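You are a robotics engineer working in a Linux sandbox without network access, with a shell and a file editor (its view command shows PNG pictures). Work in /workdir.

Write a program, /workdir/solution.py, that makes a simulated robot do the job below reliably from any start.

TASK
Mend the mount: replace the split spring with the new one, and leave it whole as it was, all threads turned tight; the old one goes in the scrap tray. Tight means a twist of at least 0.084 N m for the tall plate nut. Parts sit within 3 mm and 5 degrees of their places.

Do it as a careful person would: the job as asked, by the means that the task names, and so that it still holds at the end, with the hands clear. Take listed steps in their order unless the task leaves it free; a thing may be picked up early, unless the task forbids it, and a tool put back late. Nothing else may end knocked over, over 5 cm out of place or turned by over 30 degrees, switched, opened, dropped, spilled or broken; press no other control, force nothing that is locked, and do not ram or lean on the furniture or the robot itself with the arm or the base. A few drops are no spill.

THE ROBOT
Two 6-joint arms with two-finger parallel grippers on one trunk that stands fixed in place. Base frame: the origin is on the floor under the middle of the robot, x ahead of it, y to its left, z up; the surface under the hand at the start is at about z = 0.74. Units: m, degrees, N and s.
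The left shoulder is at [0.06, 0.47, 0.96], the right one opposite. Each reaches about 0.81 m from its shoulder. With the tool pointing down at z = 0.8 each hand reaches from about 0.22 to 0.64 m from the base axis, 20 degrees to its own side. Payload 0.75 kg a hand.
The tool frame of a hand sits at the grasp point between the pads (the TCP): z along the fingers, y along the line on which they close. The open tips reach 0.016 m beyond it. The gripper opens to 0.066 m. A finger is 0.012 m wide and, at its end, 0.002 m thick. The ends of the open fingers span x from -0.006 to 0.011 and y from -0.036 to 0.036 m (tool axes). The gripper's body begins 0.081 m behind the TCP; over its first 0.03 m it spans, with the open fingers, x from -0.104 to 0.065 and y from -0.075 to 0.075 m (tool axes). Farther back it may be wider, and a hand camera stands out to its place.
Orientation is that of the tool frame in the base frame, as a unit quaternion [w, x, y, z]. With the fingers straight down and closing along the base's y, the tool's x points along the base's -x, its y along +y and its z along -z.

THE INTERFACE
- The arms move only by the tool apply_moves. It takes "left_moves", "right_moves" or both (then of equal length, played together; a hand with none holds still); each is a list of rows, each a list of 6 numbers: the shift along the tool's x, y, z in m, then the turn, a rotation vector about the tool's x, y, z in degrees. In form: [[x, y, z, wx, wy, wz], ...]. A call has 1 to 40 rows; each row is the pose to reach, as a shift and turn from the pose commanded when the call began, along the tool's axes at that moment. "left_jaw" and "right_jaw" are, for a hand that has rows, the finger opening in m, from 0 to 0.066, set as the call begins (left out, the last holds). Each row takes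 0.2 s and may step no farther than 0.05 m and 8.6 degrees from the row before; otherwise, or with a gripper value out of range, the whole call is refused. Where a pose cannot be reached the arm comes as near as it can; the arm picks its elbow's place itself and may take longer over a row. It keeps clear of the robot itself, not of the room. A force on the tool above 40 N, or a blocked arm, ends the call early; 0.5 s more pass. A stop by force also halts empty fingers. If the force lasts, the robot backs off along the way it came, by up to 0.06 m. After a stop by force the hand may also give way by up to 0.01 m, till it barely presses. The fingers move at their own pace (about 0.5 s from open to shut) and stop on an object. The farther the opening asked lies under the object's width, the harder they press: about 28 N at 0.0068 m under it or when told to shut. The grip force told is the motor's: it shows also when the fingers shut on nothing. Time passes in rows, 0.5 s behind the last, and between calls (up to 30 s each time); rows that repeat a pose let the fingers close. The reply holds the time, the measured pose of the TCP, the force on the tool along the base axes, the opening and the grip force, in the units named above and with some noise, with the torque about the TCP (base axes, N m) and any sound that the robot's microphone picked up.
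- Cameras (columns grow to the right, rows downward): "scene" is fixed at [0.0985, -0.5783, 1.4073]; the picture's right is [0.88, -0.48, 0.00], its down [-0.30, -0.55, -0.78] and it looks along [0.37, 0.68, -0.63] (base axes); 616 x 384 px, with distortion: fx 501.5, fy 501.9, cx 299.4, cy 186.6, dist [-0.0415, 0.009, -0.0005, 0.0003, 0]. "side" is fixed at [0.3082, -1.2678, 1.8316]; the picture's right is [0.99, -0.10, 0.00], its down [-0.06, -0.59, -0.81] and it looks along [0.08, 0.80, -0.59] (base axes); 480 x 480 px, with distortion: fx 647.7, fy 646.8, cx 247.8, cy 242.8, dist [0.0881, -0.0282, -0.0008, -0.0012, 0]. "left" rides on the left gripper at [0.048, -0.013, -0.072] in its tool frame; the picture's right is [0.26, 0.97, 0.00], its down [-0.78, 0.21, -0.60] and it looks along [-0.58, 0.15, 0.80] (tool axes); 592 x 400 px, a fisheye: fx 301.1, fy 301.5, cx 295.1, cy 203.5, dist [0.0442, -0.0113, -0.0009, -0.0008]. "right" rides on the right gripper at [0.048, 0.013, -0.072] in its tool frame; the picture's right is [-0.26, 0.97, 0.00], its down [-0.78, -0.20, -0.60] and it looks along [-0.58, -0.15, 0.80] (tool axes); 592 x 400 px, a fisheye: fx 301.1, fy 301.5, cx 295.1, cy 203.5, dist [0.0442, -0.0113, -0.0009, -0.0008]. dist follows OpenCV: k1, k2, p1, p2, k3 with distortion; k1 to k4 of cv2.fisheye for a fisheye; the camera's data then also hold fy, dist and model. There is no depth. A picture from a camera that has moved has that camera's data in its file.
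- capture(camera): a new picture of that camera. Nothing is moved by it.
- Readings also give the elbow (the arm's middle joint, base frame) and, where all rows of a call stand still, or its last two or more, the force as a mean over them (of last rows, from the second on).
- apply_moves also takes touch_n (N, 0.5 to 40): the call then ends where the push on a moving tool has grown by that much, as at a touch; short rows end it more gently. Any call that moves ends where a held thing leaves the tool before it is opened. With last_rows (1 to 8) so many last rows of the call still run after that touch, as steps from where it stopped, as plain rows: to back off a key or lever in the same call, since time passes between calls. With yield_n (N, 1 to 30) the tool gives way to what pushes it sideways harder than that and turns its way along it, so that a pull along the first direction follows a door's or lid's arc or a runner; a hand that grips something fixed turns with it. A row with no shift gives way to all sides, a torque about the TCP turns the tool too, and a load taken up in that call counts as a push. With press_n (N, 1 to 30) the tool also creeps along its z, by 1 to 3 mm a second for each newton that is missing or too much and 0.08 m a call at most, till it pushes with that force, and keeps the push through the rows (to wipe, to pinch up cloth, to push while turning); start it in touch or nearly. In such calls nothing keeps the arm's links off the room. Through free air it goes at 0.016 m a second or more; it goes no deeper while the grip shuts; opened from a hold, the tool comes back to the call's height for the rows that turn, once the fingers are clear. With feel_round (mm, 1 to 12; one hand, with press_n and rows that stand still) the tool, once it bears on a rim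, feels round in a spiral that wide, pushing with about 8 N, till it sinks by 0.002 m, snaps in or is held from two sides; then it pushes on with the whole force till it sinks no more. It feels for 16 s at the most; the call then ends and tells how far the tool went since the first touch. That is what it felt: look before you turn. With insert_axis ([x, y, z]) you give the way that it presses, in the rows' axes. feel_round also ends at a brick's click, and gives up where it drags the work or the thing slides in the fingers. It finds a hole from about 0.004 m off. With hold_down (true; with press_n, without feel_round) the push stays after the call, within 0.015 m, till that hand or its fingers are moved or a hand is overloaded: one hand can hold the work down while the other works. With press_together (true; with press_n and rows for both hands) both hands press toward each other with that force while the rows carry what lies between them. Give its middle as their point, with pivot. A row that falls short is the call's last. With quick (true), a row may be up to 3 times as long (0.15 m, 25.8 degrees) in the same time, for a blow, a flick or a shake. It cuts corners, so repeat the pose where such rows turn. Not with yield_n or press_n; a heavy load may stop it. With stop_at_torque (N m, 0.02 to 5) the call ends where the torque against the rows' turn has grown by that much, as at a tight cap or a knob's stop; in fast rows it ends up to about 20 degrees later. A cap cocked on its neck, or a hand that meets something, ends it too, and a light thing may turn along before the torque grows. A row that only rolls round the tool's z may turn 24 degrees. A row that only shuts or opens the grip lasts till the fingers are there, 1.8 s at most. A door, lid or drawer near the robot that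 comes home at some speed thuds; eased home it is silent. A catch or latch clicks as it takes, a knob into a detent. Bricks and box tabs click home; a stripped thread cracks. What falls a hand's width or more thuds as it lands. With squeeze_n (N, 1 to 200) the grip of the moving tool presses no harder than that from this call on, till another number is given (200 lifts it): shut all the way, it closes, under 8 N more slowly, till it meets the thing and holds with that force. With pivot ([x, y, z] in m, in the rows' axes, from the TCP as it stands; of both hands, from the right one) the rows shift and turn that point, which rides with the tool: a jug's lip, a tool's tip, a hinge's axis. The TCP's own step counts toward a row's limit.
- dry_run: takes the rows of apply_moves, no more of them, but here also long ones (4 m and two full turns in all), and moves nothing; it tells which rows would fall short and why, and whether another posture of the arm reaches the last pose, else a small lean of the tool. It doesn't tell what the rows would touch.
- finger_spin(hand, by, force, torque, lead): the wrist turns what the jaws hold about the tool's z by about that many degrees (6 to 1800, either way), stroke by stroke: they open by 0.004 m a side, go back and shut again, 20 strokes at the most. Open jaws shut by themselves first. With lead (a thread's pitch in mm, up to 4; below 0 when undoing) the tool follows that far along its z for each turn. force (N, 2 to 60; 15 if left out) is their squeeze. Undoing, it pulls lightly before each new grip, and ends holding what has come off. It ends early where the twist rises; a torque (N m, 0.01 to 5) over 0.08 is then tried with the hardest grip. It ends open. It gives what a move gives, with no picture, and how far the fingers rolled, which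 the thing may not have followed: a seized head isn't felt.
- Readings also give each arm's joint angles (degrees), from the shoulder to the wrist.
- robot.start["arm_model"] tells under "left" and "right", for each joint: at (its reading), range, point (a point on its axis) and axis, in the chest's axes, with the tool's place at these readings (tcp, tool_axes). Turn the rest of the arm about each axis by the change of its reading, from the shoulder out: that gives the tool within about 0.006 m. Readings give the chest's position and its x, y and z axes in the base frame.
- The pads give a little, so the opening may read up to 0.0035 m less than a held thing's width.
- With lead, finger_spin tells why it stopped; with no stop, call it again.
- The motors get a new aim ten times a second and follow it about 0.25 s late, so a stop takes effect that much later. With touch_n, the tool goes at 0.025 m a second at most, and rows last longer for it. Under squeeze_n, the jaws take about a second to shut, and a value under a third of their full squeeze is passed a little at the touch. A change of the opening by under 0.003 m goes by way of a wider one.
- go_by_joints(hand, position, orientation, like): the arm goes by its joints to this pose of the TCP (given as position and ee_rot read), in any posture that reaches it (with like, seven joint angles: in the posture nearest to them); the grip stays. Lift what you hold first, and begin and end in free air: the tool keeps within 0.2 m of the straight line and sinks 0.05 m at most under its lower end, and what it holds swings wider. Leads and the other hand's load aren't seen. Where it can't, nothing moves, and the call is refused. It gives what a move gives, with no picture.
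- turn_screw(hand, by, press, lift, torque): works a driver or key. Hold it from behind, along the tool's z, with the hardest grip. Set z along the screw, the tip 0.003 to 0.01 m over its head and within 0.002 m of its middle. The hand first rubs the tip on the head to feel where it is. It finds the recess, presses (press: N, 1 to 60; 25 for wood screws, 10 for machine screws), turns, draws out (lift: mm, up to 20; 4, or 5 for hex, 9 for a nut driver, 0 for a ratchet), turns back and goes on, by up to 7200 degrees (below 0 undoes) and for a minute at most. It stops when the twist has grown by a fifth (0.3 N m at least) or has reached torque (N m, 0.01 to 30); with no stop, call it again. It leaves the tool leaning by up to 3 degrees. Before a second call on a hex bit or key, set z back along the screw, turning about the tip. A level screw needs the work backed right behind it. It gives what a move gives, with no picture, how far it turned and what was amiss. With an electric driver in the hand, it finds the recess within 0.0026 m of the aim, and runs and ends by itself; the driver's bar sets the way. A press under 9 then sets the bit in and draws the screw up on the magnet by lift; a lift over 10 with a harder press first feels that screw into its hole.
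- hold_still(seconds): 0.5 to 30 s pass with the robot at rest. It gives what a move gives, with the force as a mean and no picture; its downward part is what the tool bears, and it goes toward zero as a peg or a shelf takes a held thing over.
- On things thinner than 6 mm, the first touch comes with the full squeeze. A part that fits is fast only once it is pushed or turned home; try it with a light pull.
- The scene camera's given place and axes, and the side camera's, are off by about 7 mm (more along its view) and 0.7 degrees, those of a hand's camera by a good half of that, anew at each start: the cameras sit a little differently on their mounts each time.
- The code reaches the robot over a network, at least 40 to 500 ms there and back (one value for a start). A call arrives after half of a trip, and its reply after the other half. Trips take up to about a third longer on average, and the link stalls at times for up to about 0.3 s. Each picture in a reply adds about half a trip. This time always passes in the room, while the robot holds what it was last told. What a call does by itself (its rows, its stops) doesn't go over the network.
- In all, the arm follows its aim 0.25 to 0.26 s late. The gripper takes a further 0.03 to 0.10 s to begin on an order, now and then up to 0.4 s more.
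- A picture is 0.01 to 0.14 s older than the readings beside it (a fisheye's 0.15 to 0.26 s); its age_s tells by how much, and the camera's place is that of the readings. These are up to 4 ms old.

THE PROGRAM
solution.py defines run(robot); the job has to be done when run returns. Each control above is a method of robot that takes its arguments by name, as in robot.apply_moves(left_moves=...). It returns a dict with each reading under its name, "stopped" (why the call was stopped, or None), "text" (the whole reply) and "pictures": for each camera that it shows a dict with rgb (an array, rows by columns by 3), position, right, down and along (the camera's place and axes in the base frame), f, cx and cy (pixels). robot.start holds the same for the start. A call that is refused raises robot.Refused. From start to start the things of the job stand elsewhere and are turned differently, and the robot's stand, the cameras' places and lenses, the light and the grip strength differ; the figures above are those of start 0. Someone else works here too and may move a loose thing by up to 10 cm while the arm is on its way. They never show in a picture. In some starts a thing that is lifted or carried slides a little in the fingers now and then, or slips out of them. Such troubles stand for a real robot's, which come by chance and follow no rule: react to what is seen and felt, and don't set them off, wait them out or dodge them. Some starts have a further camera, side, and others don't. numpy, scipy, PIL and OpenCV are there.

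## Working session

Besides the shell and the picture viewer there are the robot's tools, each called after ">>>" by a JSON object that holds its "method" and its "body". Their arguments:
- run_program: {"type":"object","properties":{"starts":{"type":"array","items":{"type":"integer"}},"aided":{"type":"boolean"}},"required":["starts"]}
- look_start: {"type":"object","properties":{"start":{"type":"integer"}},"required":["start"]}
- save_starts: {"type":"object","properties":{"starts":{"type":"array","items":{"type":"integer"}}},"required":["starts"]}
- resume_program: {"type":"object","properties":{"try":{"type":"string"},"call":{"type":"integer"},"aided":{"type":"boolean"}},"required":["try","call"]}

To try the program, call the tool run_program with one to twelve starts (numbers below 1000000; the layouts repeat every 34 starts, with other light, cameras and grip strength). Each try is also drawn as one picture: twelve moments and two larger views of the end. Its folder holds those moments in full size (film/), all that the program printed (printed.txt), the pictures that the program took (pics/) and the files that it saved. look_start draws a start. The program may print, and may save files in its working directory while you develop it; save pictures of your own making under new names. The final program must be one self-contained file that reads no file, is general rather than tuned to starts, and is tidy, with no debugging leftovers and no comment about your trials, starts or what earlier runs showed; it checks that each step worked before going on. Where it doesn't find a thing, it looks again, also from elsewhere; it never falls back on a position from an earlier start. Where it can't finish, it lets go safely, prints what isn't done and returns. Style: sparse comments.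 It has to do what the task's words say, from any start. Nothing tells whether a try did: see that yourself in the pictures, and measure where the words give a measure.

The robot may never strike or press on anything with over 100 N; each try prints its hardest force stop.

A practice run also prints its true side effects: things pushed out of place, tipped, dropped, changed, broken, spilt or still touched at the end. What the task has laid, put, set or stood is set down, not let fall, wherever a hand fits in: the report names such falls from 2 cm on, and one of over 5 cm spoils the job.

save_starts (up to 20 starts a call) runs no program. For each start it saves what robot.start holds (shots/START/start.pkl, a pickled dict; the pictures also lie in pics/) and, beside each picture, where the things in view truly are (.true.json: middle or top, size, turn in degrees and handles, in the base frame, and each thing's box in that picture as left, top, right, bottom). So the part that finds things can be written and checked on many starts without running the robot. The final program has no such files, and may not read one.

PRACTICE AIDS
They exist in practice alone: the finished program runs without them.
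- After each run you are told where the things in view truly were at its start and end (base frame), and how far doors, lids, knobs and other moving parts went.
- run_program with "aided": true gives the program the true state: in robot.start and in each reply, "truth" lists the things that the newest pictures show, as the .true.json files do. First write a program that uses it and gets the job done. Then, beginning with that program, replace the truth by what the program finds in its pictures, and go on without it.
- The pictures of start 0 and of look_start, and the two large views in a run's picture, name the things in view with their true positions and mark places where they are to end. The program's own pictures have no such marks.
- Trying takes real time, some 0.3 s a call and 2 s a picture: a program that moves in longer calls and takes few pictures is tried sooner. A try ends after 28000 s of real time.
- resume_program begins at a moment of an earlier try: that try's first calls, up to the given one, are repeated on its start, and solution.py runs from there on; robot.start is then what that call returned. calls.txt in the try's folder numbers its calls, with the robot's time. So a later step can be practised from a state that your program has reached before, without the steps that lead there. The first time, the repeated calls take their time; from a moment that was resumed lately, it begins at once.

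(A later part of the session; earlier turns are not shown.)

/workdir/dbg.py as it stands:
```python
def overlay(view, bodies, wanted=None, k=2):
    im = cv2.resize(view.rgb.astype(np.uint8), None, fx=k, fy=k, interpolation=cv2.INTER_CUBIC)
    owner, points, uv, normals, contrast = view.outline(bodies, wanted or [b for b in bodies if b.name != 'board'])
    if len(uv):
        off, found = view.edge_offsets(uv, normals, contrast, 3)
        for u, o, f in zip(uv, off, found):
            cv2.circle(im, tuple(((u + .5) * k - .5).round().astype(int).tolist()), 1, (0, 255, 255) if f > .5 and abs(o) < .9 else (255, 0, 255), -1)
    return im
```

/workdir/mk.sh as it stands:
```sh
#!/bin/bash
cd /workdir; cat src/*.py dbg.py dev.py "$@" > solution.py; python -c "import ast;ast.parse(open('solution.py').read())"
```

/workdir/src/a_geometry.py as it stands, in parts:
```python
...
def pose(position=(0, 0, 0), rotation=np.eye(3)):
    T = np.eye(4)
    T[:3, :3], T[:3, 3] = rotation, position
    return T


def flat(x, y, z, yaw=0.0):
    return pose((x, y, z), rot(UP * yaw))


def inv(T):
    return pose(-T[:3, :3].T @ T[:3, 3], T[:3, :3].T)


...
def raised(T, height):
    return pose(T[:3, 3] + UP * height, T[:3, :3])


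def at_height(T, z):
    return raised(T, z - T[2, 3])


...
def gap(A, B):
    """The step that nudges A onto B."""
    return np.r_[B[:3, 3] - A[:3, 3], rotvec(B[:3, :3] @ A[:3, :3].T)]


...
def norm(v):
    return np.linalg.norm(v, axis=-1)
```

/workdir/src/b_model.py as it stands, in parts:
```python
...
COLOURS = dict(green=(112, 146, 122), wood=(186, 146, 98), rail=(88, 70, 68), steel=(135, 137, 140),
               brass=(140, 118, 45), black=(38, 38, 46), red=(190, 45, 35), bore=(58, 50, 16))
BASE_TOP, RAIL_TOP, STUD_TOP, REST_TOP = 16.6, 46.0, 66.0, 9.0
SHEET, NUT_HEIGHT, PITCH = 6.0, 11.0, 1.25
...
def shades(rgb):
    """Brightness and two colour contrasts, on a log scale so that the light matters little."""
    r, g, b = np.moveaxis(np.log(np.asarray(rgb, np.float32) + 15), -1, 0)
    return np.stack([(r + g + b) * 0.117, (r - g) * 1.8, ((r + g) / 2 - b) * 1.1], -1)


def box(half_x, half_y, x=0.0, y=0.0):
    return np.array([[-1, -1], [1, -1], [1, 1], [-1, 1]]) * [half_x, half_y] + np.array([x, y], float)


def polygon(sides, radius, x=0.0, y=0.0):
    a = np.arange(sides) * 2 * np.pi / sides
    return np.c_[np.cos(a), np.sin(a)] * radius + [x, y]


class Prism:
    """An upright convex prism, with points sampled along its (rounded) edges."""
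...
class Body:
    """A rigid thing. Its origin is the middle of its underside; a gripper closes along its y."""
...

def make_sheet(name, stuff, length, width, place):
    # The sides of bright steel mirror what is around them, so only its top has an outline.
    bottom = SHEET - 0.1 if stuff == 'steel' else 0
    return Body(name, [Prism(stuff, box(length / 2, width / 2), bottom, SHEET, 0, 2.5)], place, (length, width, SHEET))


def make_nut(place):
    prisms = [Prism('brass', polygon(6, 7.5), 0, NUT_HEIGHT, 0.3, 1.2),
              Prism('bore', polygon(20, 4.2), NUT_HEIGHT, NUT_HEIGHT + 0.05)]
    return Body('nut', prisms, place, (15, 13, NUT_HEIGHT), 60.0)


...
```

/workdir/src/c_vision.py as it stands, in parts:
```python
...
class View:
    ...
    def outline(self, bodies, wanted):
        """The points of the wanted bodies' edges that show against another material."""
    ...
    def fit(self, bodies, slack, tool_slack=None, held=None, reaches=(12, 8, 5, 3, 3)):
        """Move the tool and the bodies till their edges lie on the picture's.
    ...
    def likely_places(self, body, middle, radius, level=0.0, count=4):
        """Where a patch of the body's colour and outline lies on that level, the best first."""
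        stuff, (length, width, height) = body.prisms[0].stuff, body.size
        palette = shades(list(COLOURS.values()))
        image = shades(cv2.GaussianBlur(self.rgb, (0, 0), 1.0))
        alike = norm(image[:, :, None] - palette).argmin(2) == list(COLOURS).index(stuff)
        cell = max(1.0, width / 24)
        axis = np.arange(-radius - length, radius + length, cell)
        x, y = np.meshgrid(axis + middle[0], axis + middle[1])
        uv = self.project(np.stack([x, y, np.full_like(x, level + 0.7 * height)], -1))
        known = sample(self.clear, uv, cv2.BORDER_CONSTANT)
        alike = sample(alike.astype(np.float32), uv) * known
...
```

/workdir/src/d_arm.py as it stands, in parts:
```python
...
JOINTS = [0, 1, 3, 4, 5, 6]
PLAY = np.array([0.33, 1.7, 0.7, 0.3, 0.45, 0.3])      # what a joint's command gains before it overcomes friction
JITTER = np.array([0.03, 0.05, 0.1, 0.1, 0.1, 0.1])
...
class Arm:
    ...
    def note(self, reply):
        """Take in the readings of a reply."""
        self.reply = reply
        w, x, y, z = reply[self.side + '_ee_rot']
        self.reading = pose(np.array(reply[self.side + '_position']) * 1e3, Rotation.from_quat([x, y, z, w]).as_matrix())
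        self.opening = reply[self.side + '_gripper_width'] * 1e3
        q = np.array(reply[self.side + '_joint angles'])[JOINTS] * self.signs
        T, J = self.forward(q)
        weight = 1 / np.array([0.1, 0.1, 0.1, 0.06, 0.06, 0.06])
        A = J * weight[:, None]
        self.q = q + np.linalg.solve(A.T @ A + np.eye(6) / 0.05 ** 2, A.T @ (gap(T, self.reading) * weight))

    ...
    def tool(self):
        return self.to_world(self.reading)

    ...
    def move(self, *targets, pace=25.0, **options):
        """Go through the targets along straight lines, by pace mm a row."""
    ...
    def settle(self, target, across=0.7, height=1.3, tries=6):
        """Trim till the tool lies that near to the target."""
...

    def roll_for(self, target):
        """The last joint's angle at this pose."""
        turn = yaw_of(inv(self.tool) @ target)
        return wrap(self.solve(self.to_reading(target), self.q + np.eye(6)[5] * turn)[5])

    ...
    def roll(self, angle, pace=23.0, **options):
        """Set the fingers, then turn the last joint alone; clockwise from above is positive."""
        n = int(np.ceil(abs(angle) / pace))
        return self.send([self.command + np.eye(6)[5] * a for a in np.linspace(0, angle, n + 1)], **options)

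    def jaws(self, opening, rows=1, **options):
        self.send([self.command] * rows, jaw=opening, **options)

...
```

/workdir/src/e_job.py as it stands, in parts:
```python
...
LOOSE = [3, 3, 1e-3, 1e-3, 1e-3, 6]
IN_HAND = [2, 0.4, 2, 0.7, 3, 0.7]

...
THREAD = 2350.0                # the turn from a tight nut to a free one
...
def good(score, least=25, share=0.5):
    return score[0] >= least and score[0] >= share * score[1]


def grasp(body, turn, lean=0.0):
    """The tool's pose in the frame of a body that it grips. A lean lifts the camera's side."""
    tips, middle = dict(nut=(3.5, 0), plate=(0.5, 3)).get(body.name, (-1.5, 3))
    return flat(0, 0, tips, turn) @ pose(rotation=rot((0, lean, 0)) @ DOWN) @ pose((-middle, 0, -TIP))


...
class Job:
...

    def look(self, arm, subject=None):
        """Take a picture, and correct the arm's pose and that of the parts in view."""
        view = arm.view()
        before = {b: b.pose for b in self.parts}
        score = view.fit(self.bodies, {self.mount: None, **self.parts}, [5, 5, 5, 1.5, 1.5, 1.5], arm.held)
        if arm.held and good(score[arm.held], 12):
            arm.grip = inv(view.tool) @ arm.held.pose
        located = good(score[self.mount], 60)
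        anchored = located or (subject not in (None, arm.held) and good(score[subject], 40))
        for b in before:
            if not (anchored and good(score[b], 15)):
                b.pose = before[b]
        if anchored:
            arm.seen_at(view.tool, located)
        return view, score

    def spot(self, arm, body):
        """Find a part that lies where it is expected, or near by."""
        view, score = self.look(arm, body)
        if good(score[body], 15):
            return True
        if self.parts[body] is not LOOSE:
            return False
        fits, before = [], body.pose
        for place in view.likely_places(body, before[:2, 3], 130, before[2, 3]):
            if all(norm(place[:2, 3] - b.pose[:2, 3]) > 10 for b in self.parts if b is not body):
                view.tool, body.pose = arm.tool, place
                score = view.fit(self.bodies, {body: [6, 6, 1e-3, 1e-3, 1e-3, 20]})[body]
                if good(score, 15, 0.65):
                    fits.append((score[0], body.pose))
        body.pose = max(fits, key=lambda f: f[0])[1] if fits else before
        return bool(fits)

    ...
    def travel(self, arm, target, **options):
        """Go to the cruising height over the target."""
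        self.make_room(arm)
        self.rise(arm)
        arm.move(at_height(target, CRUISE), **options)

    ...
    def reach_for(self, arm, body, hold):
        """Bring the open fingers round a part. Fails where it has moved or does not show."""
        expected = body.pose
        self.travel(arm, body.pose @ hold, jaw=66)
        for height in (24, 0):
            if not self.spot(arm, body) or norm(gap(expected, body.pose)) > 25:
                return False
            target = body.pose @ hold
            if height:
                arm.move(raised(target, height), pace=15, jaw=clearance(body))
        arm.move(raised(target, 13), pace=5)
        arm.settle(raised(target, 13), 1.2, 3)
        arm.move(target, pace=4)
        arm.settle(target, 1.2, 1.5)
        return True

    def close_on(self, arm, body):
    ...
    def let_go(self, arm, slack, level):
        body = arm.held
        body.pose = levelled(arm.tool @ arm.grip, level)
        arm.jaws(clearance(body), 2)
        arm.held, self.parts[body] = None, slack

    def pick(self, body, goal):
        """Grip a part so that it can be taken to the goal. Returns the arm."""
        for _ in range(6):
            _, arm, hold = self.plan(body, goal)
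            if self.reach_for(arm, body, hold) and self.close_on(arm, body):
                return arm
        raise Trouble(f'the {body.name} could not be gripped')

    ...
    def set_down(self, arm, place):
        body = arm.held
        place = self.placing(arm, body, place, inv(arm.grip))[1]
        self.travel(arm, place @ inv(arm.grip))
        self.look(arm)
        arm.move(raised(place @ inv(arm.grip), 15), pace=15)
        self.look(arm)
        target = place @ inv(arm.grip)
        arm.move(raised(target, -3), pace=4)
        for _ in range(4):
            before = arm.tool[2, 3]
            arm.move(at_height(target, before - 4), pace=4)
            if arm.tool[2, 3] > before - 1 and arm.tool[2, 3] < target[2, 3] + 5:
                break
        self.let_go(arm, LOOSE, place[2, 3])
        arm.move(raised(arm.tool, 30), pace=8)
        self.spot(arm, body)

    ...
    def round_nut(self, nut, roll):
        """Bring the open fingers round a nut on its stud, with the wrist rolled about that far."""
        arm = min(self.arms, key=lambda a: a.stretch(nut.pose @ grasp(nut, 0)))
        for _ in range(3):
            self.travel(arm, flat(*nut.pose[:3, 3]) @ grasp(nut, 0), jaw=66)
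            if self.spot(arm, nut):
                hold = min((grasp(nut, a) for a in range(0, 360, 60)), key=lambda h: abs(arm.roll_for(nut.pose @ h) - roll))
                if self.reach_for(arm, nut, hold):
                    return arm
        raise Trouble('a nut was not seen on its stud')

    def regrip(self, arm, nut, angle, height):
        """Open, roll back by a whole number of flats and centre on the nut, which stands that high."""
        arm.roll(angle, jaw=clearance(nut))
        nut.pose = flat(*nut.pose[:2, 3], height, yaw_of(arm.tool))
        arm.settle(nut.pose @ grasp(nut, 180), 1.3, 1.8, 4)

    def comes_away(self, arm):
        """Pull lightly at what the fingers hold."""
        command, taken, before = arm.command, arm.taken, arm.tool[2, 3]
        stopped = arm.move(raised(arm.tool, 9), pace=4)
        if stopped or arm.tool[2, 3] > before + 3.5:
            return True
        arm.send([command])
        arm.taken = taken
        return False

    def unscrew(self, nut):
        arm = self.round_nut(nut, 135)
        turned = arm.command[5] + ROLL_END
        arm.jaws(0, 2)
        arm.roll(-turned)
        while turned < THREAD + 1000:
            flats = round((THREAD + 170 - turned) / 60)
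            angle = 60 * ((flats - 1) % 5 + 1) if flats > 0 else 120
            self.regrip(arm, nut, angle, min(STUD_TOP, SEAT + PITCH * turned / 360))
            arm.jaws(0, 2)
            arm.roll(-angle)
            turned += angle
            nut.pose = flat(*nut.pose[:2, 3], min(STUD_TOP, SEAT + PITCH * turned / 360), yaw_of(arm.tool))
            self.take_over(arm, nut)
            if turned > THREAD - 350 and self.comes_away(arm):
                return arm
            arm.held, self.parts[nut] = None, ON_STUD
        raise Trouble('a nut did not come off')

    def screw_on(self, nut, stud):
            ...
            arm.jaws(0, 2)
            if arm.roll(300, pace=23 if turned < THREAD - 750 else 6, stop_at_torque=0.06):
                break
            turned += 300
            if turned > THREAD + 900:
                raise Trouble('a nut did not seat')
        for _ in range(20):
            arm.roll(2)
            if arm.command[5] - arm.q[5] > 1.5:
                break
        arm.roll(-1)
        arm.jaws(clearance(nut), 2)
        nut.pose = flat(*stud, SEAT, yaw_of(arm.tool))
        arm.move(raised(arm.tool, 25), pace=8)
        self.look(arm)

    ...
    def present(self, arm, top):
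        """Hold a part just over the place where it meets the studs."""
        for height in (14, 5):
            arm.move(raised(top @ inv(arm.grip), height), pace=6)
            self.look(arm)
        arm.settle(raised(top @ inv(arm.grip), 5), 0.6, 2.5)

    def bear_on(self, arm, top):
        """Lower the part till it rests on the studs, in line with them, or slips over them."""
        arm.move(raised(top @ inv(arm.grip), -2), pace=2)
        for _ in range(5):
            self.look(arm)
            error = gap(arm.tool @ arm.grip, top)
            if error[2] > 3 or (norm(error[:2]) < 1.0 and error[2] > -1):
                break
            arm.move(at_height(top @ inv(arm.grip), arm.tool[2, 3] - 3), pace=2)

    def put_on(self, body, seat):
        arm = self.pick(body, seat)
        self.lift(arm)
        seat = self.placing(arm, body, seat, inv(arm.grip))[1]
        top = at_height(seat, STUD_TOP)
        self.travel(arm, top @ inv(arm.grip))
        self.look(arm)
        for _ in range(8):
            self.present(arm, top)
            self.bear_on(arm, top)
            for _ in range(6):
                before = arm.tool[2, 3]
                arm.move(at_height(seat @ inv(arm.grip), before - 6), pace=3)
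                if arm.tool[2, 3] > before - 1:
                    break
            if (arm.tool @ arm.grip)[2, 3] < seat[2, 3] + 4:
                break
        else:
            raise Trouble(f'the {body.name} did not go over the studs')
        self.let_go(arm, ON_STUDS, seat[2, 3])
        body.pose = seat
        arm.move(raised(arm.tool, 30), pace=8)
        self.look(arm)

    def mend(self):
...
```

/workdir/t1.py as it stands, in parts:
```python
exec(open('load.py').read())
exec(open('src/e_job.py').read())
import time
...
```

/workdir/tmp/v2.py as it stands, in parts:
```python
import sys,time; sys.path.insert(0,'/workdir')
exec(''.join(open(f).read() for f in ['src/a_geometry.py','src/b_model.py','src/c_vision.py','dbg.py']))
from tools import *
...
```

View /workdir/tmp/a.png

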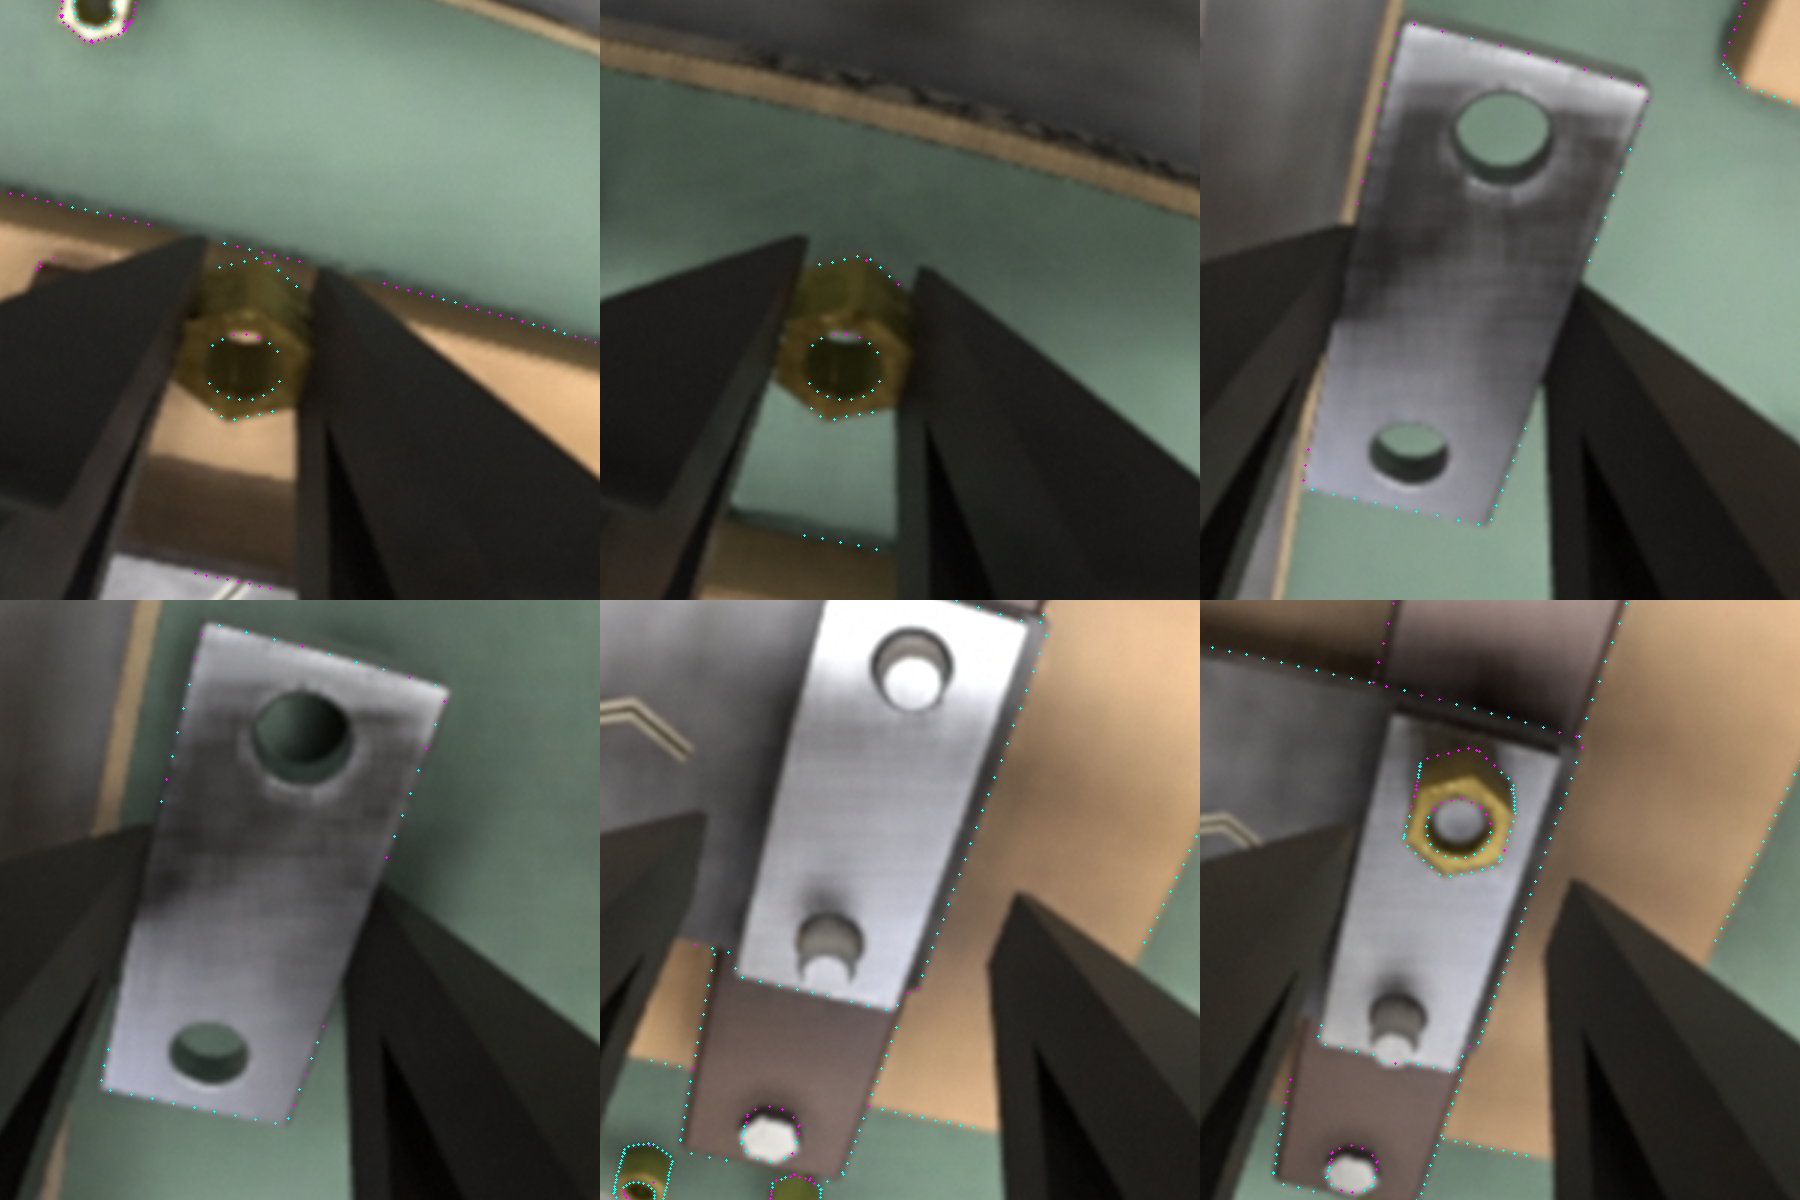

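```bash
cd /workdir && python - <<'E'
p='src/b_model.py'; s=open(p).read()
old=s[s.index('def make_sheet'):s.index('def make_nut')]
new='''def make_sheet(name, stuff, length, width, place):
    # The sides of bright steel mirror what is around them, so only its top has an outline.
    prisms = [Prism(stuff, box(length / 2, width / 2), SHEET - 0.1 if stuff == 'steel' else 0, SHEET, 0, 2.5)]
    if name == 'plate':
        prisms += [Prism('hole', polygon(24, 4.9, x), SHEET, SHEET + 0.05) for x in (-20, 20)]
    return Body(name, prisms, place, (length, width, SHEET))


'''
s=s.replace(old,new).replace("bore=(58, 50, 16))","bore=(58, 50, 16), hole=(56, 62, 58))")
open(p,'w').write(s)
p='src/c_vision.py'; s=open(p).read()
s=s.replace("palette = shades(list(COLOURS.values()))","palette = shades(list(COLOURS.values())[:-2])")
open(p,'w').write(s)
p='src/d_arm.py'; s=open(p).read()
s=s.replace("        q = np.array(reply[self.side + '_joint angles'])","        self.bearing = reply[self.side + '_force'][2]\n        q = np.array(reply[self.side + '_joint angles'])")
s=s.replace("PLAY = np.array([0.33, 1.7, 0.7, 0.3, 0.45, 0.3])","PLAY = np.array([0.33, 1.7, 0.5, 0.3, 0.3, 0.3])")
s=s.replace('''    def roll_for(self''','''    def touch_down(self, target, lowest=10.0):
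        """Go down to the target, and on till the tool bears on something. False if it never does."""
        free = min(self.bearing, 3.0)
        self.move(target, pace=3)
        while self.bearing < free + 5 and not self.reply['stopped']:
            if self.tool[2, 3] < target[2, 3] - lowest:
                return False
            self.move(at_height(target, self.tool[2, 3] - 3), pace=3)
        return True

    def roll_for(self''')
open(p,'w').write(s)

p='src/e_job.py'; s=open(p).read()
s=s.replace("IN_HAND = [2, 0.4, 2, 0.7, 3, 0.7]","IN_HAND = [2, 0.4, 0.5, 0.5, 2, 0.7]")
old=s[s.index('    def look(self'):s.index('        if arm.held and good(score[arm.held], 12):')]
new='''    def look(self, arm, subject=None):
        """Take a picture, and correct the arm's pose and that of the parts in view."""
        view = arm.view()
        trials = []
        for slack, reaches in ((5, (12, 8, 5, 3)), (12, (40, 28, 20, 14, 8, 5, 3))):
            view.tool = arm.tool
            score = view.fit(self.bodies, {self.mount: None}, [slack, slack, 5, 1.5, 1.5, 2], arm.held, reaches)
            trials.append((score[self.mount][0], view.tool))
        view.tool = trials[1][1] if trials[1][0] > 1.15 * trials[0][0] + 15 else arm.tool
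        if arm.held:
            arm.held.pose = view.tool @ arm.grip
        before = {b: b.pose for b in self.parts}
        score = view.fit(self.bodies, {self.mount: None, **self.parts}, [5, 5, 3, 1.5, 1.5, 1.5], arm.held)
'''
s=s.replace(old,new)
s=s.replace('''        if good(score[body], 15):
            return True
        if self.parts[body] is not LOOSE:
            return False
''','''        if self.parts[body] is not LOOSE:
            return good(score[self.mount], 60)
        if good(score[body], 15):
            return True
''')
s=s.replace('''        arm.settle(raised(target, 13), 1.2, 3)
        arm.move(target, pace=4)
        arm.settle(target, 1.2, 1.5)
        return True
''','''        arm.settle(raised(target, 13), 1.8, 4)
        if body.name == 'plate' or (body.name != 'nut' and body.pose[2, 3] < 1):
            arm.touch_down(raised(target, 1))
        else:
            arm.move(target, pace=4)
            arm.settle(target, 1.5, 2)
        return True
''')
old=s[s.index("        target = place @ inv(arm.grip)\n"):s.index("        self.let_go(arm, LOOSE, place[2, 3])")]
s=s.replace(old,"        arm.touch_down(place @ inv(arm.grip))\n")
s=s.replace('''            self.travel(arm, flat(*nut.pose[:3, 3]) @ grasp(nut, 0), jaw=66)
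            if self.spot(arm, nut):
                hold = min((grasp(nut, a) for a in range(0, 360, 60)), key=lambda h: abs(arm.roll_for(nut.pose @ h) - roll))
                if self.reach_for(arm, nut, hold):
                    return arm
''','''            hold = min((grasp(nut, a) for a in range(0, 360, 60)), key=lambda h: abs(arm.roll_for(nut.pose @ h) - roll))
            if self.reach_for(arm, nut, hold):
                return arm
''')
s=s.replace("arm.settle(nut.pose @ grasp(nut, 180), 1.3, 1.8, 4)","arm.settle(nut.pose @ grasp(nut, 180), 1.7, 2.5, 4)")
s=s.replace('''        arm.jaws(0, 2)
        arm.roll(-turned)''','''        arm.roll(-turned, jaw=0)''')
s=s.replace('''            arm.jaws(0, 2)
            arm.roll(-angle)''','''            arm.roll(-angle, jaw=0)''')
s=s.replace('''            arm.jaws(0, 2)
            if arm.roll(300, pace=23 if turned < THREAD - 750 else 6, stop_at_torque=0.06):''','''            if arm.roll(300, pace=23 if turned < THREAD - 750 else 8, jaw=0, stop_at_torque=0.07):''')
s=s.replace('''            if arm.command[5] - arm.q[5] > 1.5:
                break
        arm.roll(-1)
''','''            if arm.command[5] - arm.q[5] > 2.0:
                break
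''')
s=s.replace("arm.move(raised(arm.tool, 9), pace=4)","arm.move(raised(arm.tool, 7), pace=4)").replace("before + 3.5","before + 2.5")
old=s[s.index('    def bear_on('):s.index('    def put_on(')]
new='''    def bear_on(self, arm, top):
        """Lower the part till it rests on the studs, in line with them, or slips over them."""
        for _ in range(4):
            if not arm.touch_down(raised(top @ inv(arm.grip), -1), 4):
                return True
            self.look(arm)
            error = gap(arm.tool @ arm.grip, top)
            if arm.held.name == 'nut' and norm(error[:2]) < 1.2:
                return True
            for _ in range(4):
                arm.move(at_height(top @ inv(arm.grip), arm.tool[2, 3] - (arm.bearing < 6)), pace=2)
                if (arm.tool @ arm.grip)[2, 3] < STUD_TOP - 4:
                    return True
            arm.move(raised(top @ inv(arm.grip), 5), pace=3)
            arm.settle(raised(top @ inv(arm.grip), 5), 0.6, 3)
        return False

'''
s=s.replace(old,new)
old=s[s.index("            for _ in range(6):\n                before = arm.tool[2, 3]"):s.index("            if (arm.tool @ arm.grip)[2, 3] < seat[2, 3] + 4:")]
s=s.replace(old,"            arm.touch_down(at_height(seat @ inv(arm.grip), arm.tool[2, 3] - 3), 30)\n")
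s=s.replace("arm.settle(raised(top @ inv(arm.grip), 5), 0.6, 2.5)","arm.settle(raised(top @ inv(arm.grip), 5), 0.6, 3)")
open(p,'w').write(s)
E
cat > exp1.py <<'E'
def experiment(robot):
    Job(robot).mend()
E
./mk.sh exp1.py
```

```text
(no output)
```

>>> {"method": "run_program", "body": {"starts": [0,14,2,7]}}

```text
start 0: the program ran to its end; ended at 1312 s after 577 calls; force stops 0; side effects: none; picture: runs/012_start0/film.png
truly, at the start (base frame, m): spring middle [0.54, -0.22, 0.763], turned -90.0 degrees; thick clamp plate middle [0.445, 0.066, 0.806], turned -90.0 degrees; thick clamp plate middle [0.445, -0.026, 0.806], turned -90.0 degrees; tall plate nut middle [0.425, 0.066, 0.814], turned -90.0 degrees; tall plate nut middle [0.465, 0.066, 0.814], turned -90.0 degrees; tall plate nut middle [0.425, -0.026, 0.814], turned -90.0 degrees; tall plate nut middle [0.465, -0.026, 0.814], turned -90.0 degrees; split spring middle [0.445, 0.02, 0.8], turned -90.0 degrees; scrap top [0.42, 0.27, 0.755], turned -90.0 degrees; scrap tray middle [0.42, 0.27, 0.765], turned -90.0 degrees; rocker spring mount middle [0.445, 0.02, 0.784], turned -90.0 degrees; spring job board middle [0.46, 0.02, 0.75], turned -90.0 degrees
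truly, at the end (base frame, m): spring middle [0.438, 0.023, 0.8], turned 86.0 degrees; thick clamp plate middle [0.44, 0.07, 0.806], turned -94.0 degrees; thick clamp plate middle [0.435, -0.023, 0.806], turned -95.0 degrees; tall plate nut middle [0.421, 0.071, 0.814], turned -175.0 degrees; tall plate nut middle [0.461, 0.068, 0.814], turned -52.0 degrees; tall plate nut middle [0.414, -0.021, 0.814], turned -61.0 degrees; tall plate nut middle [0.454, -0.024, 0.82], turned -122.0 degrees; split spring middle [0.424, 0.272, 0.758], turned 91.0 degrees; scrap top [0.42, 0.27, 0.755], turned -90.0 degrees; scrap tray middle [0.42, 0.27, 0.765], turned -90.0 degrees; rocker spring mount middle [0.438, 0.024, 0.784], turned -94.0 degrees; spring job board middle [0.461, 0.02, 0.75], turned -90.0 degrees
done 577 1312.1

start 14: the program ran to its end; ended at 1153 s after 586 calls; force stops 0; side effects: none; picture: runs/012_start14/film.png
truly, at the start (base frame, m): spring middle [0.49, -0.22, 0.763], turned -90.0 degrees; thick clamp plate middle [0.395, 0.066, 0.806], turned -90.0 degrees; thick clamp plate middle [0.395, -0.026, 0.806], turned -90.0 degrees; tall plate nut middle [0.375, 0.066, 0.814], turned -90.0 degrees; tall plate nut middle [0.415, 0.066, 0.814], turned -90.0 degrees; tall plate nut middle [0.375, -0.026, 0.814], turned -90.0 degrees; tall plate nut middle [0.415, -0.026, 0.814], turned -90.0 degrees; split spring middle [0.395, 0.02, 0.8], turned -90.0 degrees; scrap top [0.37, 0.27, 0.755], turned -90.0 degrees; scrap tray middle [0.37, 0.27, 0.765], turned -90.0 degrees; rocker spring mount middle [0.395, 0.02, 0.784], turned -90.0 degrees; spring job board middle [0.41, 0.02, 0.75], turned -90.0 degrees
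truly, at the end (base frame, m): spring middle [0.392, 0.016, 0.8], turned 90.0 degrees; thick clamp plate middle [0.392, 0.062, 0.806], turned -90.0 degrees; thick clamp plate middle [0.392, -0.03, 0.806], turned -90.0 degrees; tall plate nut middle [0.372, 0.062, 0.814], turned -49.0 degrees; tall plate nut middle [0.412, 0.062, 0.814], turned -43.0 degrees; tall plate nut middle [0.372, -0.03, 0.814], turned 115.0 degrees; tall plate nut middle [0.412, -0.03, 0.814], turned 116.0 degrees; split spring middle [0.371, 0.27, 0.758], turned -90.0 degrees; scrap top [0.369, 0.27, 0.755], turned -90.0 degrees; scrap tray middle [0.369, 0.27, 0.765], turned -90.0 degrees; rocker spring mount middle [0.392, 0.016, 0.784], turned -90.0 degrees; spring job board middle [0.411, 0.02, 0.75], turned -90.0 degrees
done 586 1153.0

start 2: the program ran to its end; ended at 1334 s after 653 calls; force stops 1, the hardest at 40 N; side effects: sp nut2 is still touched; picture: runs/012_start2/film.png
truly, at the start (base frame, m): spring middle [0.49, -0.17, 0.763], turned -90.0 degrees; thick clamp plate middle [0.395, 0.116, 0.806], turned -90.0 degrees; thick clamp plate middle [0.395, 0.024, 0.806], turned -90.0 degrees; tall plate nut middle [0.375, 0.116, 0.814], turned -90.0 degrees; tall plate nut middle [0.415, 0.116, 0.814], turned -90.0 degrees; tall plate nut middle [0.375, 0.024, 0.814], turned -90.0 degrees; tall plate nut middle [0.415, 0.024, 0.814], turned -90.0 degrees; split spring middle [0.395, 0.07, 0.8], turned -90.0 degrees; scrap top [0.37, 0.32, 0.755], turned -90.0 degrees; rocker spring mount middle [0.395, 0.07, 0.784], turned -90.0 degrees; spring job board middle [0.41, 0.07, 0.75], turned -90.0 degrees; scrap tray middle [0.37, 0.32, 0.765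], turned -90.0 degrees
truly, at the end (base frame, m): spring middle [0.392, 0.073, 0.8], turned 89.0 degrees; thick clamp plate middle [0.393, 0.118, 0.806], turned 89.0 degrees; thick clamp plate middle [0.392, 0.027, 0.806], turned -91.0 degrees; tall plate nut middle [0.372, 0.119, 0.814], turned -50.0 degrees; tall plate nut middle [0.412, 0.118, 0.814], turned -43.0 degrees; tall plate nut middle [0.106, 0.022, 0.146], turned -21.0 degrees; tall plate nut middle [0.411, 0.026, 0.814], turned -54.0 degrees; split spring middle [0.375, 0.32, 0.758], turned 89.0 degrees; scrap top [0.369, 0.319, 0.755], turned -90.0 degrees; scrap tray middle [0.369, 0.319, 0.765], turned -90.0 degrees; rocker spring mount middle [0.392, 0.073, 0.784], turned -91.0 degrees; spring job board middle [0.411, 0.069, 0.75], turned -90.0 degrees
done 653 1333.4

start 7: the program ran to its end; ended at 1319 s after 617 calls; force stops 1, the hardest at 40 N; side effects: none; picture: runs/012_start7/film.png
truly, at the start (base frame, m): spring middle [0.54, -0.17, 0.763], turned -90.0 degrees; thick clamp plate middle [0.445, 0.116, 0.806], turned -90.0 degrees; thick clamp plate middle [0.445, 0.024, 0.806], turned -90.0 degrees; tall plate nut middle [0.425, 0.116, 0.814], turned -90.0 degrees; tall plate nut middle [0.465, 0.116, 0.814], turned -90.0 degrees; tall plate nut middle [0.425, 0.024, 0.814], turned -90.0 degrees; tall plate nut middle [0.465, 0.024, 0.814], turned -90.0 degrees; split spring middle [0.445, 0.07, 0.8], turned -90.0 degrees; scrap top [0.42, 0.32, 0.755], turned -90.0 degrees; rocker spring mount middle [0.445, 0.07, 0.784], turned -90.0 degrees; scrap tray middle [0.42, 0.32, 0.765], turned -90.0 degrees; spring job board middle [0.46, 0.07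, 0.75], turned -90.0 degrees
truly, at the end (base frame, m): spring middle [0.439, 0.073, 0.8], turned -92.0 degrees; thick clamp plate middle [0.44, 0.118, 0.806], turned -91.0 degrees; thick clamp plate middle [0.438, 0.027, 0.806], turned -92.0 degrees; tall plate nut middle [0.42, 0.12, 0.814], turned -39.0 degrees; tall plate nut middle [0.46, 0.118, 0.816], turned 155.0 degrees; tall plate nut middle [0.417, 0.028, 0.814], turned -48.0 degrees; tall plate nut middle [0.457, 0.026, 0.814], turned -61.0 degrees; split spring middle [0.417, 0.32, 0.758], turned -90.0 degrees; scrap top [0.42, 0.32, 0.755], turned -90.0 degrees; scrap tray middle [0.42, 0.32, 0.765], turned -90.0 degrees; rocker spring mount middle [0.439, 0.073, 0.784], turned -92.0 degrees; spring job board middle [0.461, 0.069, 0.75], turned -90.0 degrees
done 617 1318.7
```

```bash
cd /workdir; cat > sec.sh <<'E'
#!/bin/bash
# sec.sh run name k : k-th top-level section of that name
awk -v n="$2" -v k="$3" '/^ > /{ if ($2==n) {c++; on=(c==k)} else on=0 } on' runs/$1/trace.txt | grep -vE '> (plan|close_on|lift|parking)|< (close_on|parking)' | sed -E 's/^ +//; s/  +/ /g; s/\[ /[/g; s/ lag / l/; s/ (ne|tr)[0-9]+\/[0-9]+//g' | cut -c1-${4:-170}
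E
chmod +x sec.sh; ./sec.sh 012_start0 screw_on 2 | tail -n +12; ./sec.sh 012_start2 screw_on 1 | tail -n +12 | head -70
```

```text
#405 jaws r t[-98. 10.7 2.8] y-179.2 q6 66 l0.3 o12.1/28 Fz3 T0.03
< pick right
#406 move r H[-98.5 9.4 8.1] y0.5 q6 66 l0.4 o12.1/28 Fz-6 T-0.01
#407 move r H[-97.8 11.2 21.1] y0.8 q6 66 l0.2 o12.1/28 Fz-4 T-0.01
#408 move r H[-98.2 11.4 29.5] y0.9 q6 66 l0.4 o12.1/27 Fz-6 T-0.05
#409 move r H[-99. 11.3 98.4] y1.1 q6 66 l0.4 o12.1/28 Fz-5 T0.00
#410 move r H[22.8 -46. 100.5] y-0.2 q6 52 l0.8 o12.1/28 Fz-0 T-0.01
#411 roll r H[21.8 -45.6 98.3] y-141.7 q6 -166 l0.1 o12.1/28 Fz-0 T-0.03
> present (right, [20. -46. 66.]) t=943
#412 move r H[19. -44.8 83.5] y-141.1 q6 -166 l0.9 o12.1/28 Fz3 T-0.01
#413 LOOK corr [-1.7 1.2 0.3 0.1 0.5 0.2] mo146/182 pl34/34 pl77/89 nu2/2 nu17/23 nu33/35 nu41/49 grip [-0. -0. -0. -0. -0.2 -0. ] H[17.1 -43.5 83.8 -0.4 0.7 -140.9]
#414 move r H[18.8 -45.7 70.3] y-141.8 q6 -165 l0.4 o12.1/28 Fz1 T-0.03
#415 LOOK corr [0.1 -0.1 0.2 0.2 0.1 0.1] mo145/190 pl25/25 pl74/88 nu17/22 nu22/24 nu33/38 grip [-0.1 0. 0. -0. -0.2 -0. ] H[18.8 -45.8 70.4 -0.2 -0.3 -141.7]
#416 trim r H[20.4 -47.4 69.9] y-141.5 q6 -165 l0.4 o12.1/28 Fz1 T0.03
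#417 trim r H[20.5 -47.5 69.5] y-141.6 q6 -165 l0.4 o12.1/28 Fz1 T0.02
#418 trim r H[21.2 -45.9 69.2] y-141.6 q6 -165 l0.4 o12.1/28 Fz3 T0.04
#419 trim r H[18.1 -45.9 68.5] y-141.5 q6 -166 l0.7 o12.1/28 Fz0 T-0.04
#420 trim r H[20.1 -44.7 71.9] y-141.8 q6 -166 l0.7 o12.1/28 Fz0 T0.00
#421 trim r H[20.6 -44.6 72.1] y-141.9 q6 -166 l0.5 o12.1/28 Fz2 T0.03
> bear_on (right, [20. -46. 66.]) t=955
#422 move r H[20.2 -46.5 65.9] y-141.8 q6 -165 l0.8 o12.1/28 Fz8 T-0.02
#423 LOOK corr [-0.1 0.4 0.2 0.1 -0.1 0.1] mo135/188 pl20/20 pl72/87 nu19/23 nu21/24 nu30/36 grip [0.1 -0. 0. 0. -0.3 -0. ] H[20.1 -46. 66.1 -0.5 -0.2 -141.7]
< bear_on True
#424 roll r H[19.8 -45.6 64.8] y-113.0 q6 166 l1.1 o12.1/28 Fz3 T0.05
> comes_away (right) t=964
#425 move r H[17.2 -47.9 65.2] y-113.4 q6 167 l0.6 o12.1/28 Fz-14 T-0.01
#426 comes_away r H[17.1 -47.9 64.8] y-113.4 q6 167 l0.7 o12.1/28 Fz4 T-0.03
< comes_away False
#427 roll r t[18.1 -46.4 66.6] y6.2 q6 -133 l0.2 o23.3/0 Fz0 T0.01
#428 trim r t[19.3 -45.3 66.9] y6.7 q6 -133 l0.7 o23.3/0 Fz1 T-0.03
!!#429 apply_moves t=974.1 stopped=stopped in row 5 (right hand): the torque grew by the amount asked; the commanded pose is now the measured one | 
#429 roll r t[19.6 -51.1 66. ] y-53.2 q6 -73 l0.0 o12.0/28 Fz4 T-0.06
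#430 roll r t[19.4 -51.2 66.1] y-54.6 q6 -72 l0.6 o11.9/27 Fz-2 T0.04
#431 roll r t[19.4 -51.3 66.1] y-56.7 q6 -70 l0.6 o11.9/28 Fz-0 T0.02
#432 roll r t[19.3 -51.4 66.1] y-58.5 q6 -68 l0.8 o11.9/28 Fz-1 T0.05
#433 roll r t[19.2 -51.4 66. ] y-60.5 q6 -66 l0.7 o11.9/28 Fz2 T0.02
#434 roll r t[19. -51.8 66.1] y-62.4 q6 -64 l0.9 o12.0/28 Fz-2 T0.07
#435 roll r t[19. -51.8 66. ] y-64.8 q6 -62 l0.4 o12.0/29 Fz4 T0.01
#436 roll r t[19. -51.8 66. ] y-66.5 q6 -60 l0.7 o12.0/28 Fz6 T0.10
#437 roll r t[18.7 -51.9 66.1] y-68.8 q6 -58 l0.4 o12.0/28 Fz-1 T0.02
#438 roll r t[18.5 -52.1 66.1] y-70.4 q6 -56 l0.9 o12.0/28 Fz-3 T0.06
#439 roll r t[18.6 -51.9 66. ] y-72.9 q6 -54 l0.4 o12.0/28 Fz6 T0.05
#440 roll r t[18.4 -51.8 66. ] y-74.4 q6 -52 l0.9 o12.0/28 Fz-1 T0.06
#441 roll r t[18.4 -51.9 66. ] y-76.6 q6 -50 l0.7 o12.0/28 Fz4 T0.02
#442 roll r t[18.3 -51.7 65.9] y-78.6 q6 -48 l0.6 o12.0/28 Fz5 T0.01
#443 roll r t[18.2 -51.8 65.9] y-80.5 q6 -46 l0.8 o12.0/28 Fz3 T0.05
#444 roll r t[18.1 -51.8 65.9] y-82.7 q6 -44 l0.5 o12.0/28 Fz4 T0.03
#445 roll r t[18. -51.7 65.9] y-84.6 q6 -42 l0.7 o12.0/28 Fz5 T0.02
#446 roll r t[17.8 -51.7 65.9] y-86.7 q6 -40 l0.7 o12.0/28 Fz3 T0.07
#447 roll r t[17.6 -51.9 65.8] y-88.4 q6 -38 l0.8 o12.0/28 Fz3 T0.06
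#448 roll r t[17.6 -51.9 65.8] y-90.5 q6 -36 l0.8 o12.0/28 Fz3 T0.02
#449 roll r t[17.5 -51.9 65.7] y-92.7 q6 -34 l0.6 o12.0/29 Fz3 T0.02
#450 jaws r t[18.6 -51.1 67.4] y-92.9 q6 -34 l0.3 o23.4/0 Fz-0 T0.01
#451 move r t[19.7 -48.9 95.6] y-92.8 q6 -34 l0.1 o23.4/0 Fz-6 T-0.02
#452 LOOK corr [2.6 2.3 -0.1 -0.2 0.1 0.7] mo173/246 pl41/46 pl28/28 nu67/76 nu22/73 
#329 trim l t[-134.6 -60.4 3.2] y-177.9 q6 -71 l0.5 o23.1/0 Fz2 T0.09
< reach_for True
#330 jaws l t[-133.7 -61.1 3.2] y-178.0 q6 -71 l0.5 o12.1/33 Fz2 T0.06
< pick left
#331 move l H[-135.5 -59.5 9.8] y1.9 q6 -71 l0.3 o12.1/33 Fz-5 T0.04
#332 move l H[-135.3 -60.7 18.9] y1.9 q6 -71 l-0.0 o12.1/33 Fz-6 T-0.02
#333 move l H[-134.7 -62.7 31.4] y2.0 q6 -71 l-0.0 o12.1/33 Fz-5 T0.02
#334 move l H[-135.4 -60.8 97.6] y2.1 q6 -71 l0.0 o12.5/0 Fz-6 T0.00
#335 move l H[-18.8 -44. 97. ] y0.1 q6 -58 l0.1 o12.0/33 Fz-0 T0.04
#336 roll l H[-15.8 -46.1 97.7] y108.1 q6 -166 l-0.3 o12.0/32 Fz0 T0.03
> present (left, [-20. -46. 66.]) t=732
#337 move l H[-23. -47.8 80.8] y108.3 q6 -166 l0.2 o12.0/33 Fz2 T-0.04
#338 LOOK corr [1.1 -0.6 -0.6 1.1 -0.4 0.2] mo160/268 pl75/78 nu18/28 nu21/27 grip [-1.7 0.2 -0.3 0. 0.7 0.1] H[-22.5 -46.5 80.5 -0.3 -0.6 108.4]
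#339 move l H[-19.6 -45.3 71.4] y108.1 q6 -165 l0.3 o12.0/33 Fz2 T-0.04
#340 LOOK corr [0. 0.2 -0.2 0.1 0. 0. ] mo159/261 pl67/71 nu21/28 nu22/24 grip [0.3 0.1 -0.2 0. 0.1 0. ] H[-19.7 -45.4 71.4 0. 0.1 108.1]
#341 trim l H[-19.9 -45.5 70.1] y108.1 q6 -165 l0.2 o12.0/33 Fz2 T-0.01
> bear_on (left, [-20. -46. 66.]) t=739
#342 move l H[-20.9 -45.3 65.4] y108.1 q6 -165 l-0.1 o12.0/33 Fz3 T-0.04
#343 move l H[-20.8 -45.2 63.7] y108.2 q6 -165 l-0.0 o12.0/33 Fz6 T0.02
#344 move l H[-20.6 -45.4 63.6] y108.2 q6 -165 l0.4 o12.0/33 Fz14 T0.02
#345 LOOK corr [-0.3 0.6 0. -0.1 -0.2 -0.1] mo153/244 pl64/68 nu20/29 nu13/17 grip [-0.3 -0. -0.1 -0. -0.2 0. ] H[-20.9 -44.6 63.7 0. -0.3 108.1]
#346 move l H[-20.8 -44.8 63.5] y107.8 q6 -165 l0.2 o12.0/33 Fz9 T-0.01
#347 move l H[-20.7 -45.1 63.3] y107.9 q6 -165 l-0.2 o12.0/34 Fz12 T-0.02
#348 move l H[-20.4 -46.6 62.3] y108.2 q6 -165 l-0.3 o12.0/33 Fz12 T-0.01
#349 move l H[-20.3 -46.6 62.2] y108.4 q6 -166 l-0.1 o12.0/33 Fz11 T-0.02
#350 move l H[-20.1 -46.5 62.5] y107.8 q6 -165 l0.2 o12.0/33 Fz-3 T0.04
#351 trim l H[-17.6 -47.8 73.6] y108.1 q6 -166 l-0.0 o12.0/33 Fz-5 T-0.02
#352 trim l H[-18.6 -47.9 74.3] y108.4 q6 -166 l0.2 o12.0/33 Fz-2 T0.00
#353 trim l H[-20. -46.8 73. ] y108.0 q6 -165 l0.2 o12.0/33 Fz-2 T0.04
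#354 trim l H[-21.1 -45. 69.5] y108.0 q6 -165 l0.2 o12.0/33 Fz-2 T-0.02
#355 trim l H[-20.5 -46.1 69.4] y108.0 q6 -165 l0.2 o12.0/34 Fz-3 T-0.01
#356 trim l H[-20.4 -46.1 69.8] y107.8 q6 -165 l0.1 o12.0/33 Fz-5 T0.02
#357 move l H[-19.5 -46.7 66.5] y108.2 q6 -165 l-0.1 o12.0/33 Fz0 T-0.02
#358 LOOK corr [-0.2 -0. -0.1 0.1 0. 0. ] mo156/248 pl62/67 nu24/29 nu10/12 grip [-2.5 0.2 -0.3 0.1 0.5 0. ] H[-20.6 -44.3 66.8 -0.6 0.2 108.2]
#359 move l H[-19.6 -45.2 65.2] y108.3 q6 -165 l0.0 o12.0/33 Fz-0 T-0.01
#360 move l H[-19.5 -45.5 64.2] y108.0 q6 -165 l0.1 o12.0/33 Fz-0 T0.04
#361 move l H[-19.4 -46.7 63.9] y108.5 q6 -166 l0.1 o12.0/32 Fz4 T-0.02
#362 move l H[-19.5 -46.4 63.9] y107.9 q6 -165 l0.3 o12.0/33 Fz4 T0.02
#363 move l H[-20.7 -45.9 68.7] y108.0 q6 -165 l-0.2 o12.0/33 Fz-5 T-0.01
#364 trim l H[-20.9 -45.6 70. ] y108.1 q6 -165 l-0.1 o12.0/33 Fz-5 T-0.02
#365 trim l H[-20.7 -45.6 70.4] y108.1 q6 -165 l-0.1 o12.0/33 Fz-5 T-0.04
#366 trim l H[-20.1 -46. 72.2] y108.1 q6 -165 l-0.0 o12.0/33 Fz-5 T0.00
#367 move l H[-18.4 -46.2 65.1] y108.1 q6 -165 l-0.0 o12.0/33 Fz2 T0.00
#368 LOOK corr [-0.3 0.2 -0.5 -0. -0.1 -0.1] mo152/248 pl56/63 nu26/28 nu0/1 grip [-1.5 0. -0.1 -0. 0.8 0. ] H[-19.1 -44.6 64.7 -1.4 0.5 108. ]
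#369 move l H[-21.3 -44.6 62.5] y108.0 q6 -165 l-0.2 o12.1/33 Fz-2 T0.06
#370 move l H[-21.2 -44.7 62.5] y107.9 q6 -165 l-0.3 o12.1/33 Fz2 T0.03
#371 move l H[-21.1 -44.9 62.5] y108.3 q6 -166 l-0.1 o12.1/33 Fz5 T0.02
#372 move l H[-20.8 -45.4 62.5] y108.5 q6 -166 l0.6 o12.1/33 Fz4 T0.02
#373 move l H[-18.1 -46.4 64.8] y107.8 q6 -165 l0.1 o12.0/33 Fz-13 T0.04
#374 trim l H[-17.8 -46.5 65.2] y108.2 q6 -165 l-0.2 o12.0/33 Fz-13 T-0.03
#375 trim l H[-22.2 -43.8 64.7] y108.4 q6 -165 l-0.1 o12.1/33 Fz-18 T-0.04
#376 trim l H[-17.4 -51. 86.4] y108.0 q6 -165 l0.2 o12.1/32 Fz-5 T0.04
#377 trim l H[-20.1 -47.3 73.2] y108.2 q6 -165 l0.2 o12.1/33 Fz-2 T-0.03
#378 trim l H[-20.8 -46.6 70.5] y108.2 q6 -165 l0.4 o12.0/33 Fz-2 T0.00
#379 trim l H[-20.8 -46.6 70.7] y108.1 q6 -165 l0.5 o12.0/33 Fz-4 T0.00
#380 move l H[-21.4 -45.6 63.9] y107.7 q6 -165 l0.0 o11.9/33 Fz1 T-0.02
#381 LOOK corr [0.6 -0.4 0.6 0.1 -0.2 0.3] mo132/229 pl53/56 nu25/28 nu6/7 grip [-1.5 0.3 -0.1 0.1 0.6 -0.1] H[-21.5 -44.6 64.6 -0.7 -0. 108.1]
#382 move l H[-21.6 -44.5 63.6] y107.9 q6 -165 l0.2 o11.9/33 Fz4 T0.00
#383 move l H[-21.6 -44.9 63.7] y108.0 q6 -165 l-0.2 o11.5/33 Fz8 T-0.08
#384 move l H[-21.3 -45.1 63.4] y108.2 q6 -165 l-0.0 o11.4/33 Fz2 T-0.02
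#385 move l H[-21.1 -45.3 63.3] y108.2 q6 -165 l0.4 o11.4/33 Fz7 T0.03
#386 move l H[-15.1 -49.5 69.3] y108.1 q6 -165 l0.3 o11.4/33 Fz-5 T-0.03
#387 trim l H[-17.1 -47.1 72.2] y108.1 q6 -165 l0.2 o11.4/32 Fz-6 T-0.01
#388 trim l H[-19.4 -46. 73.5] y108.4 q6 -165 l0.4 o11.4/33 Fz-5 T0.00
#389 trim l H[-20.3 -46.7 74.4] y107.9 q6 -165 l0.3 o11.4/33 Fz-0 T0.01
#390 trim l H[-21.4 -45.2 67.5] y107.9 q6 -165 l-0.1 o11.4/33 Fz-0 T-0.02
#391 trim l H[-20.8 -46.3 66.7] y108.1 q6 -165 l-0.1 o11.4/33 Fz-2 T-0.03
#392 trim l H[-21. -45.4 68.9] y108.4 q6 -165 l0.1 o11.4/33 Fz-5 T-0.01
< bear_on False
#393 roll l H[-22.5 -45.8 71.1] y136.8 q6 167 l0.4 o11.5/33 Fz-4 T0.01
```

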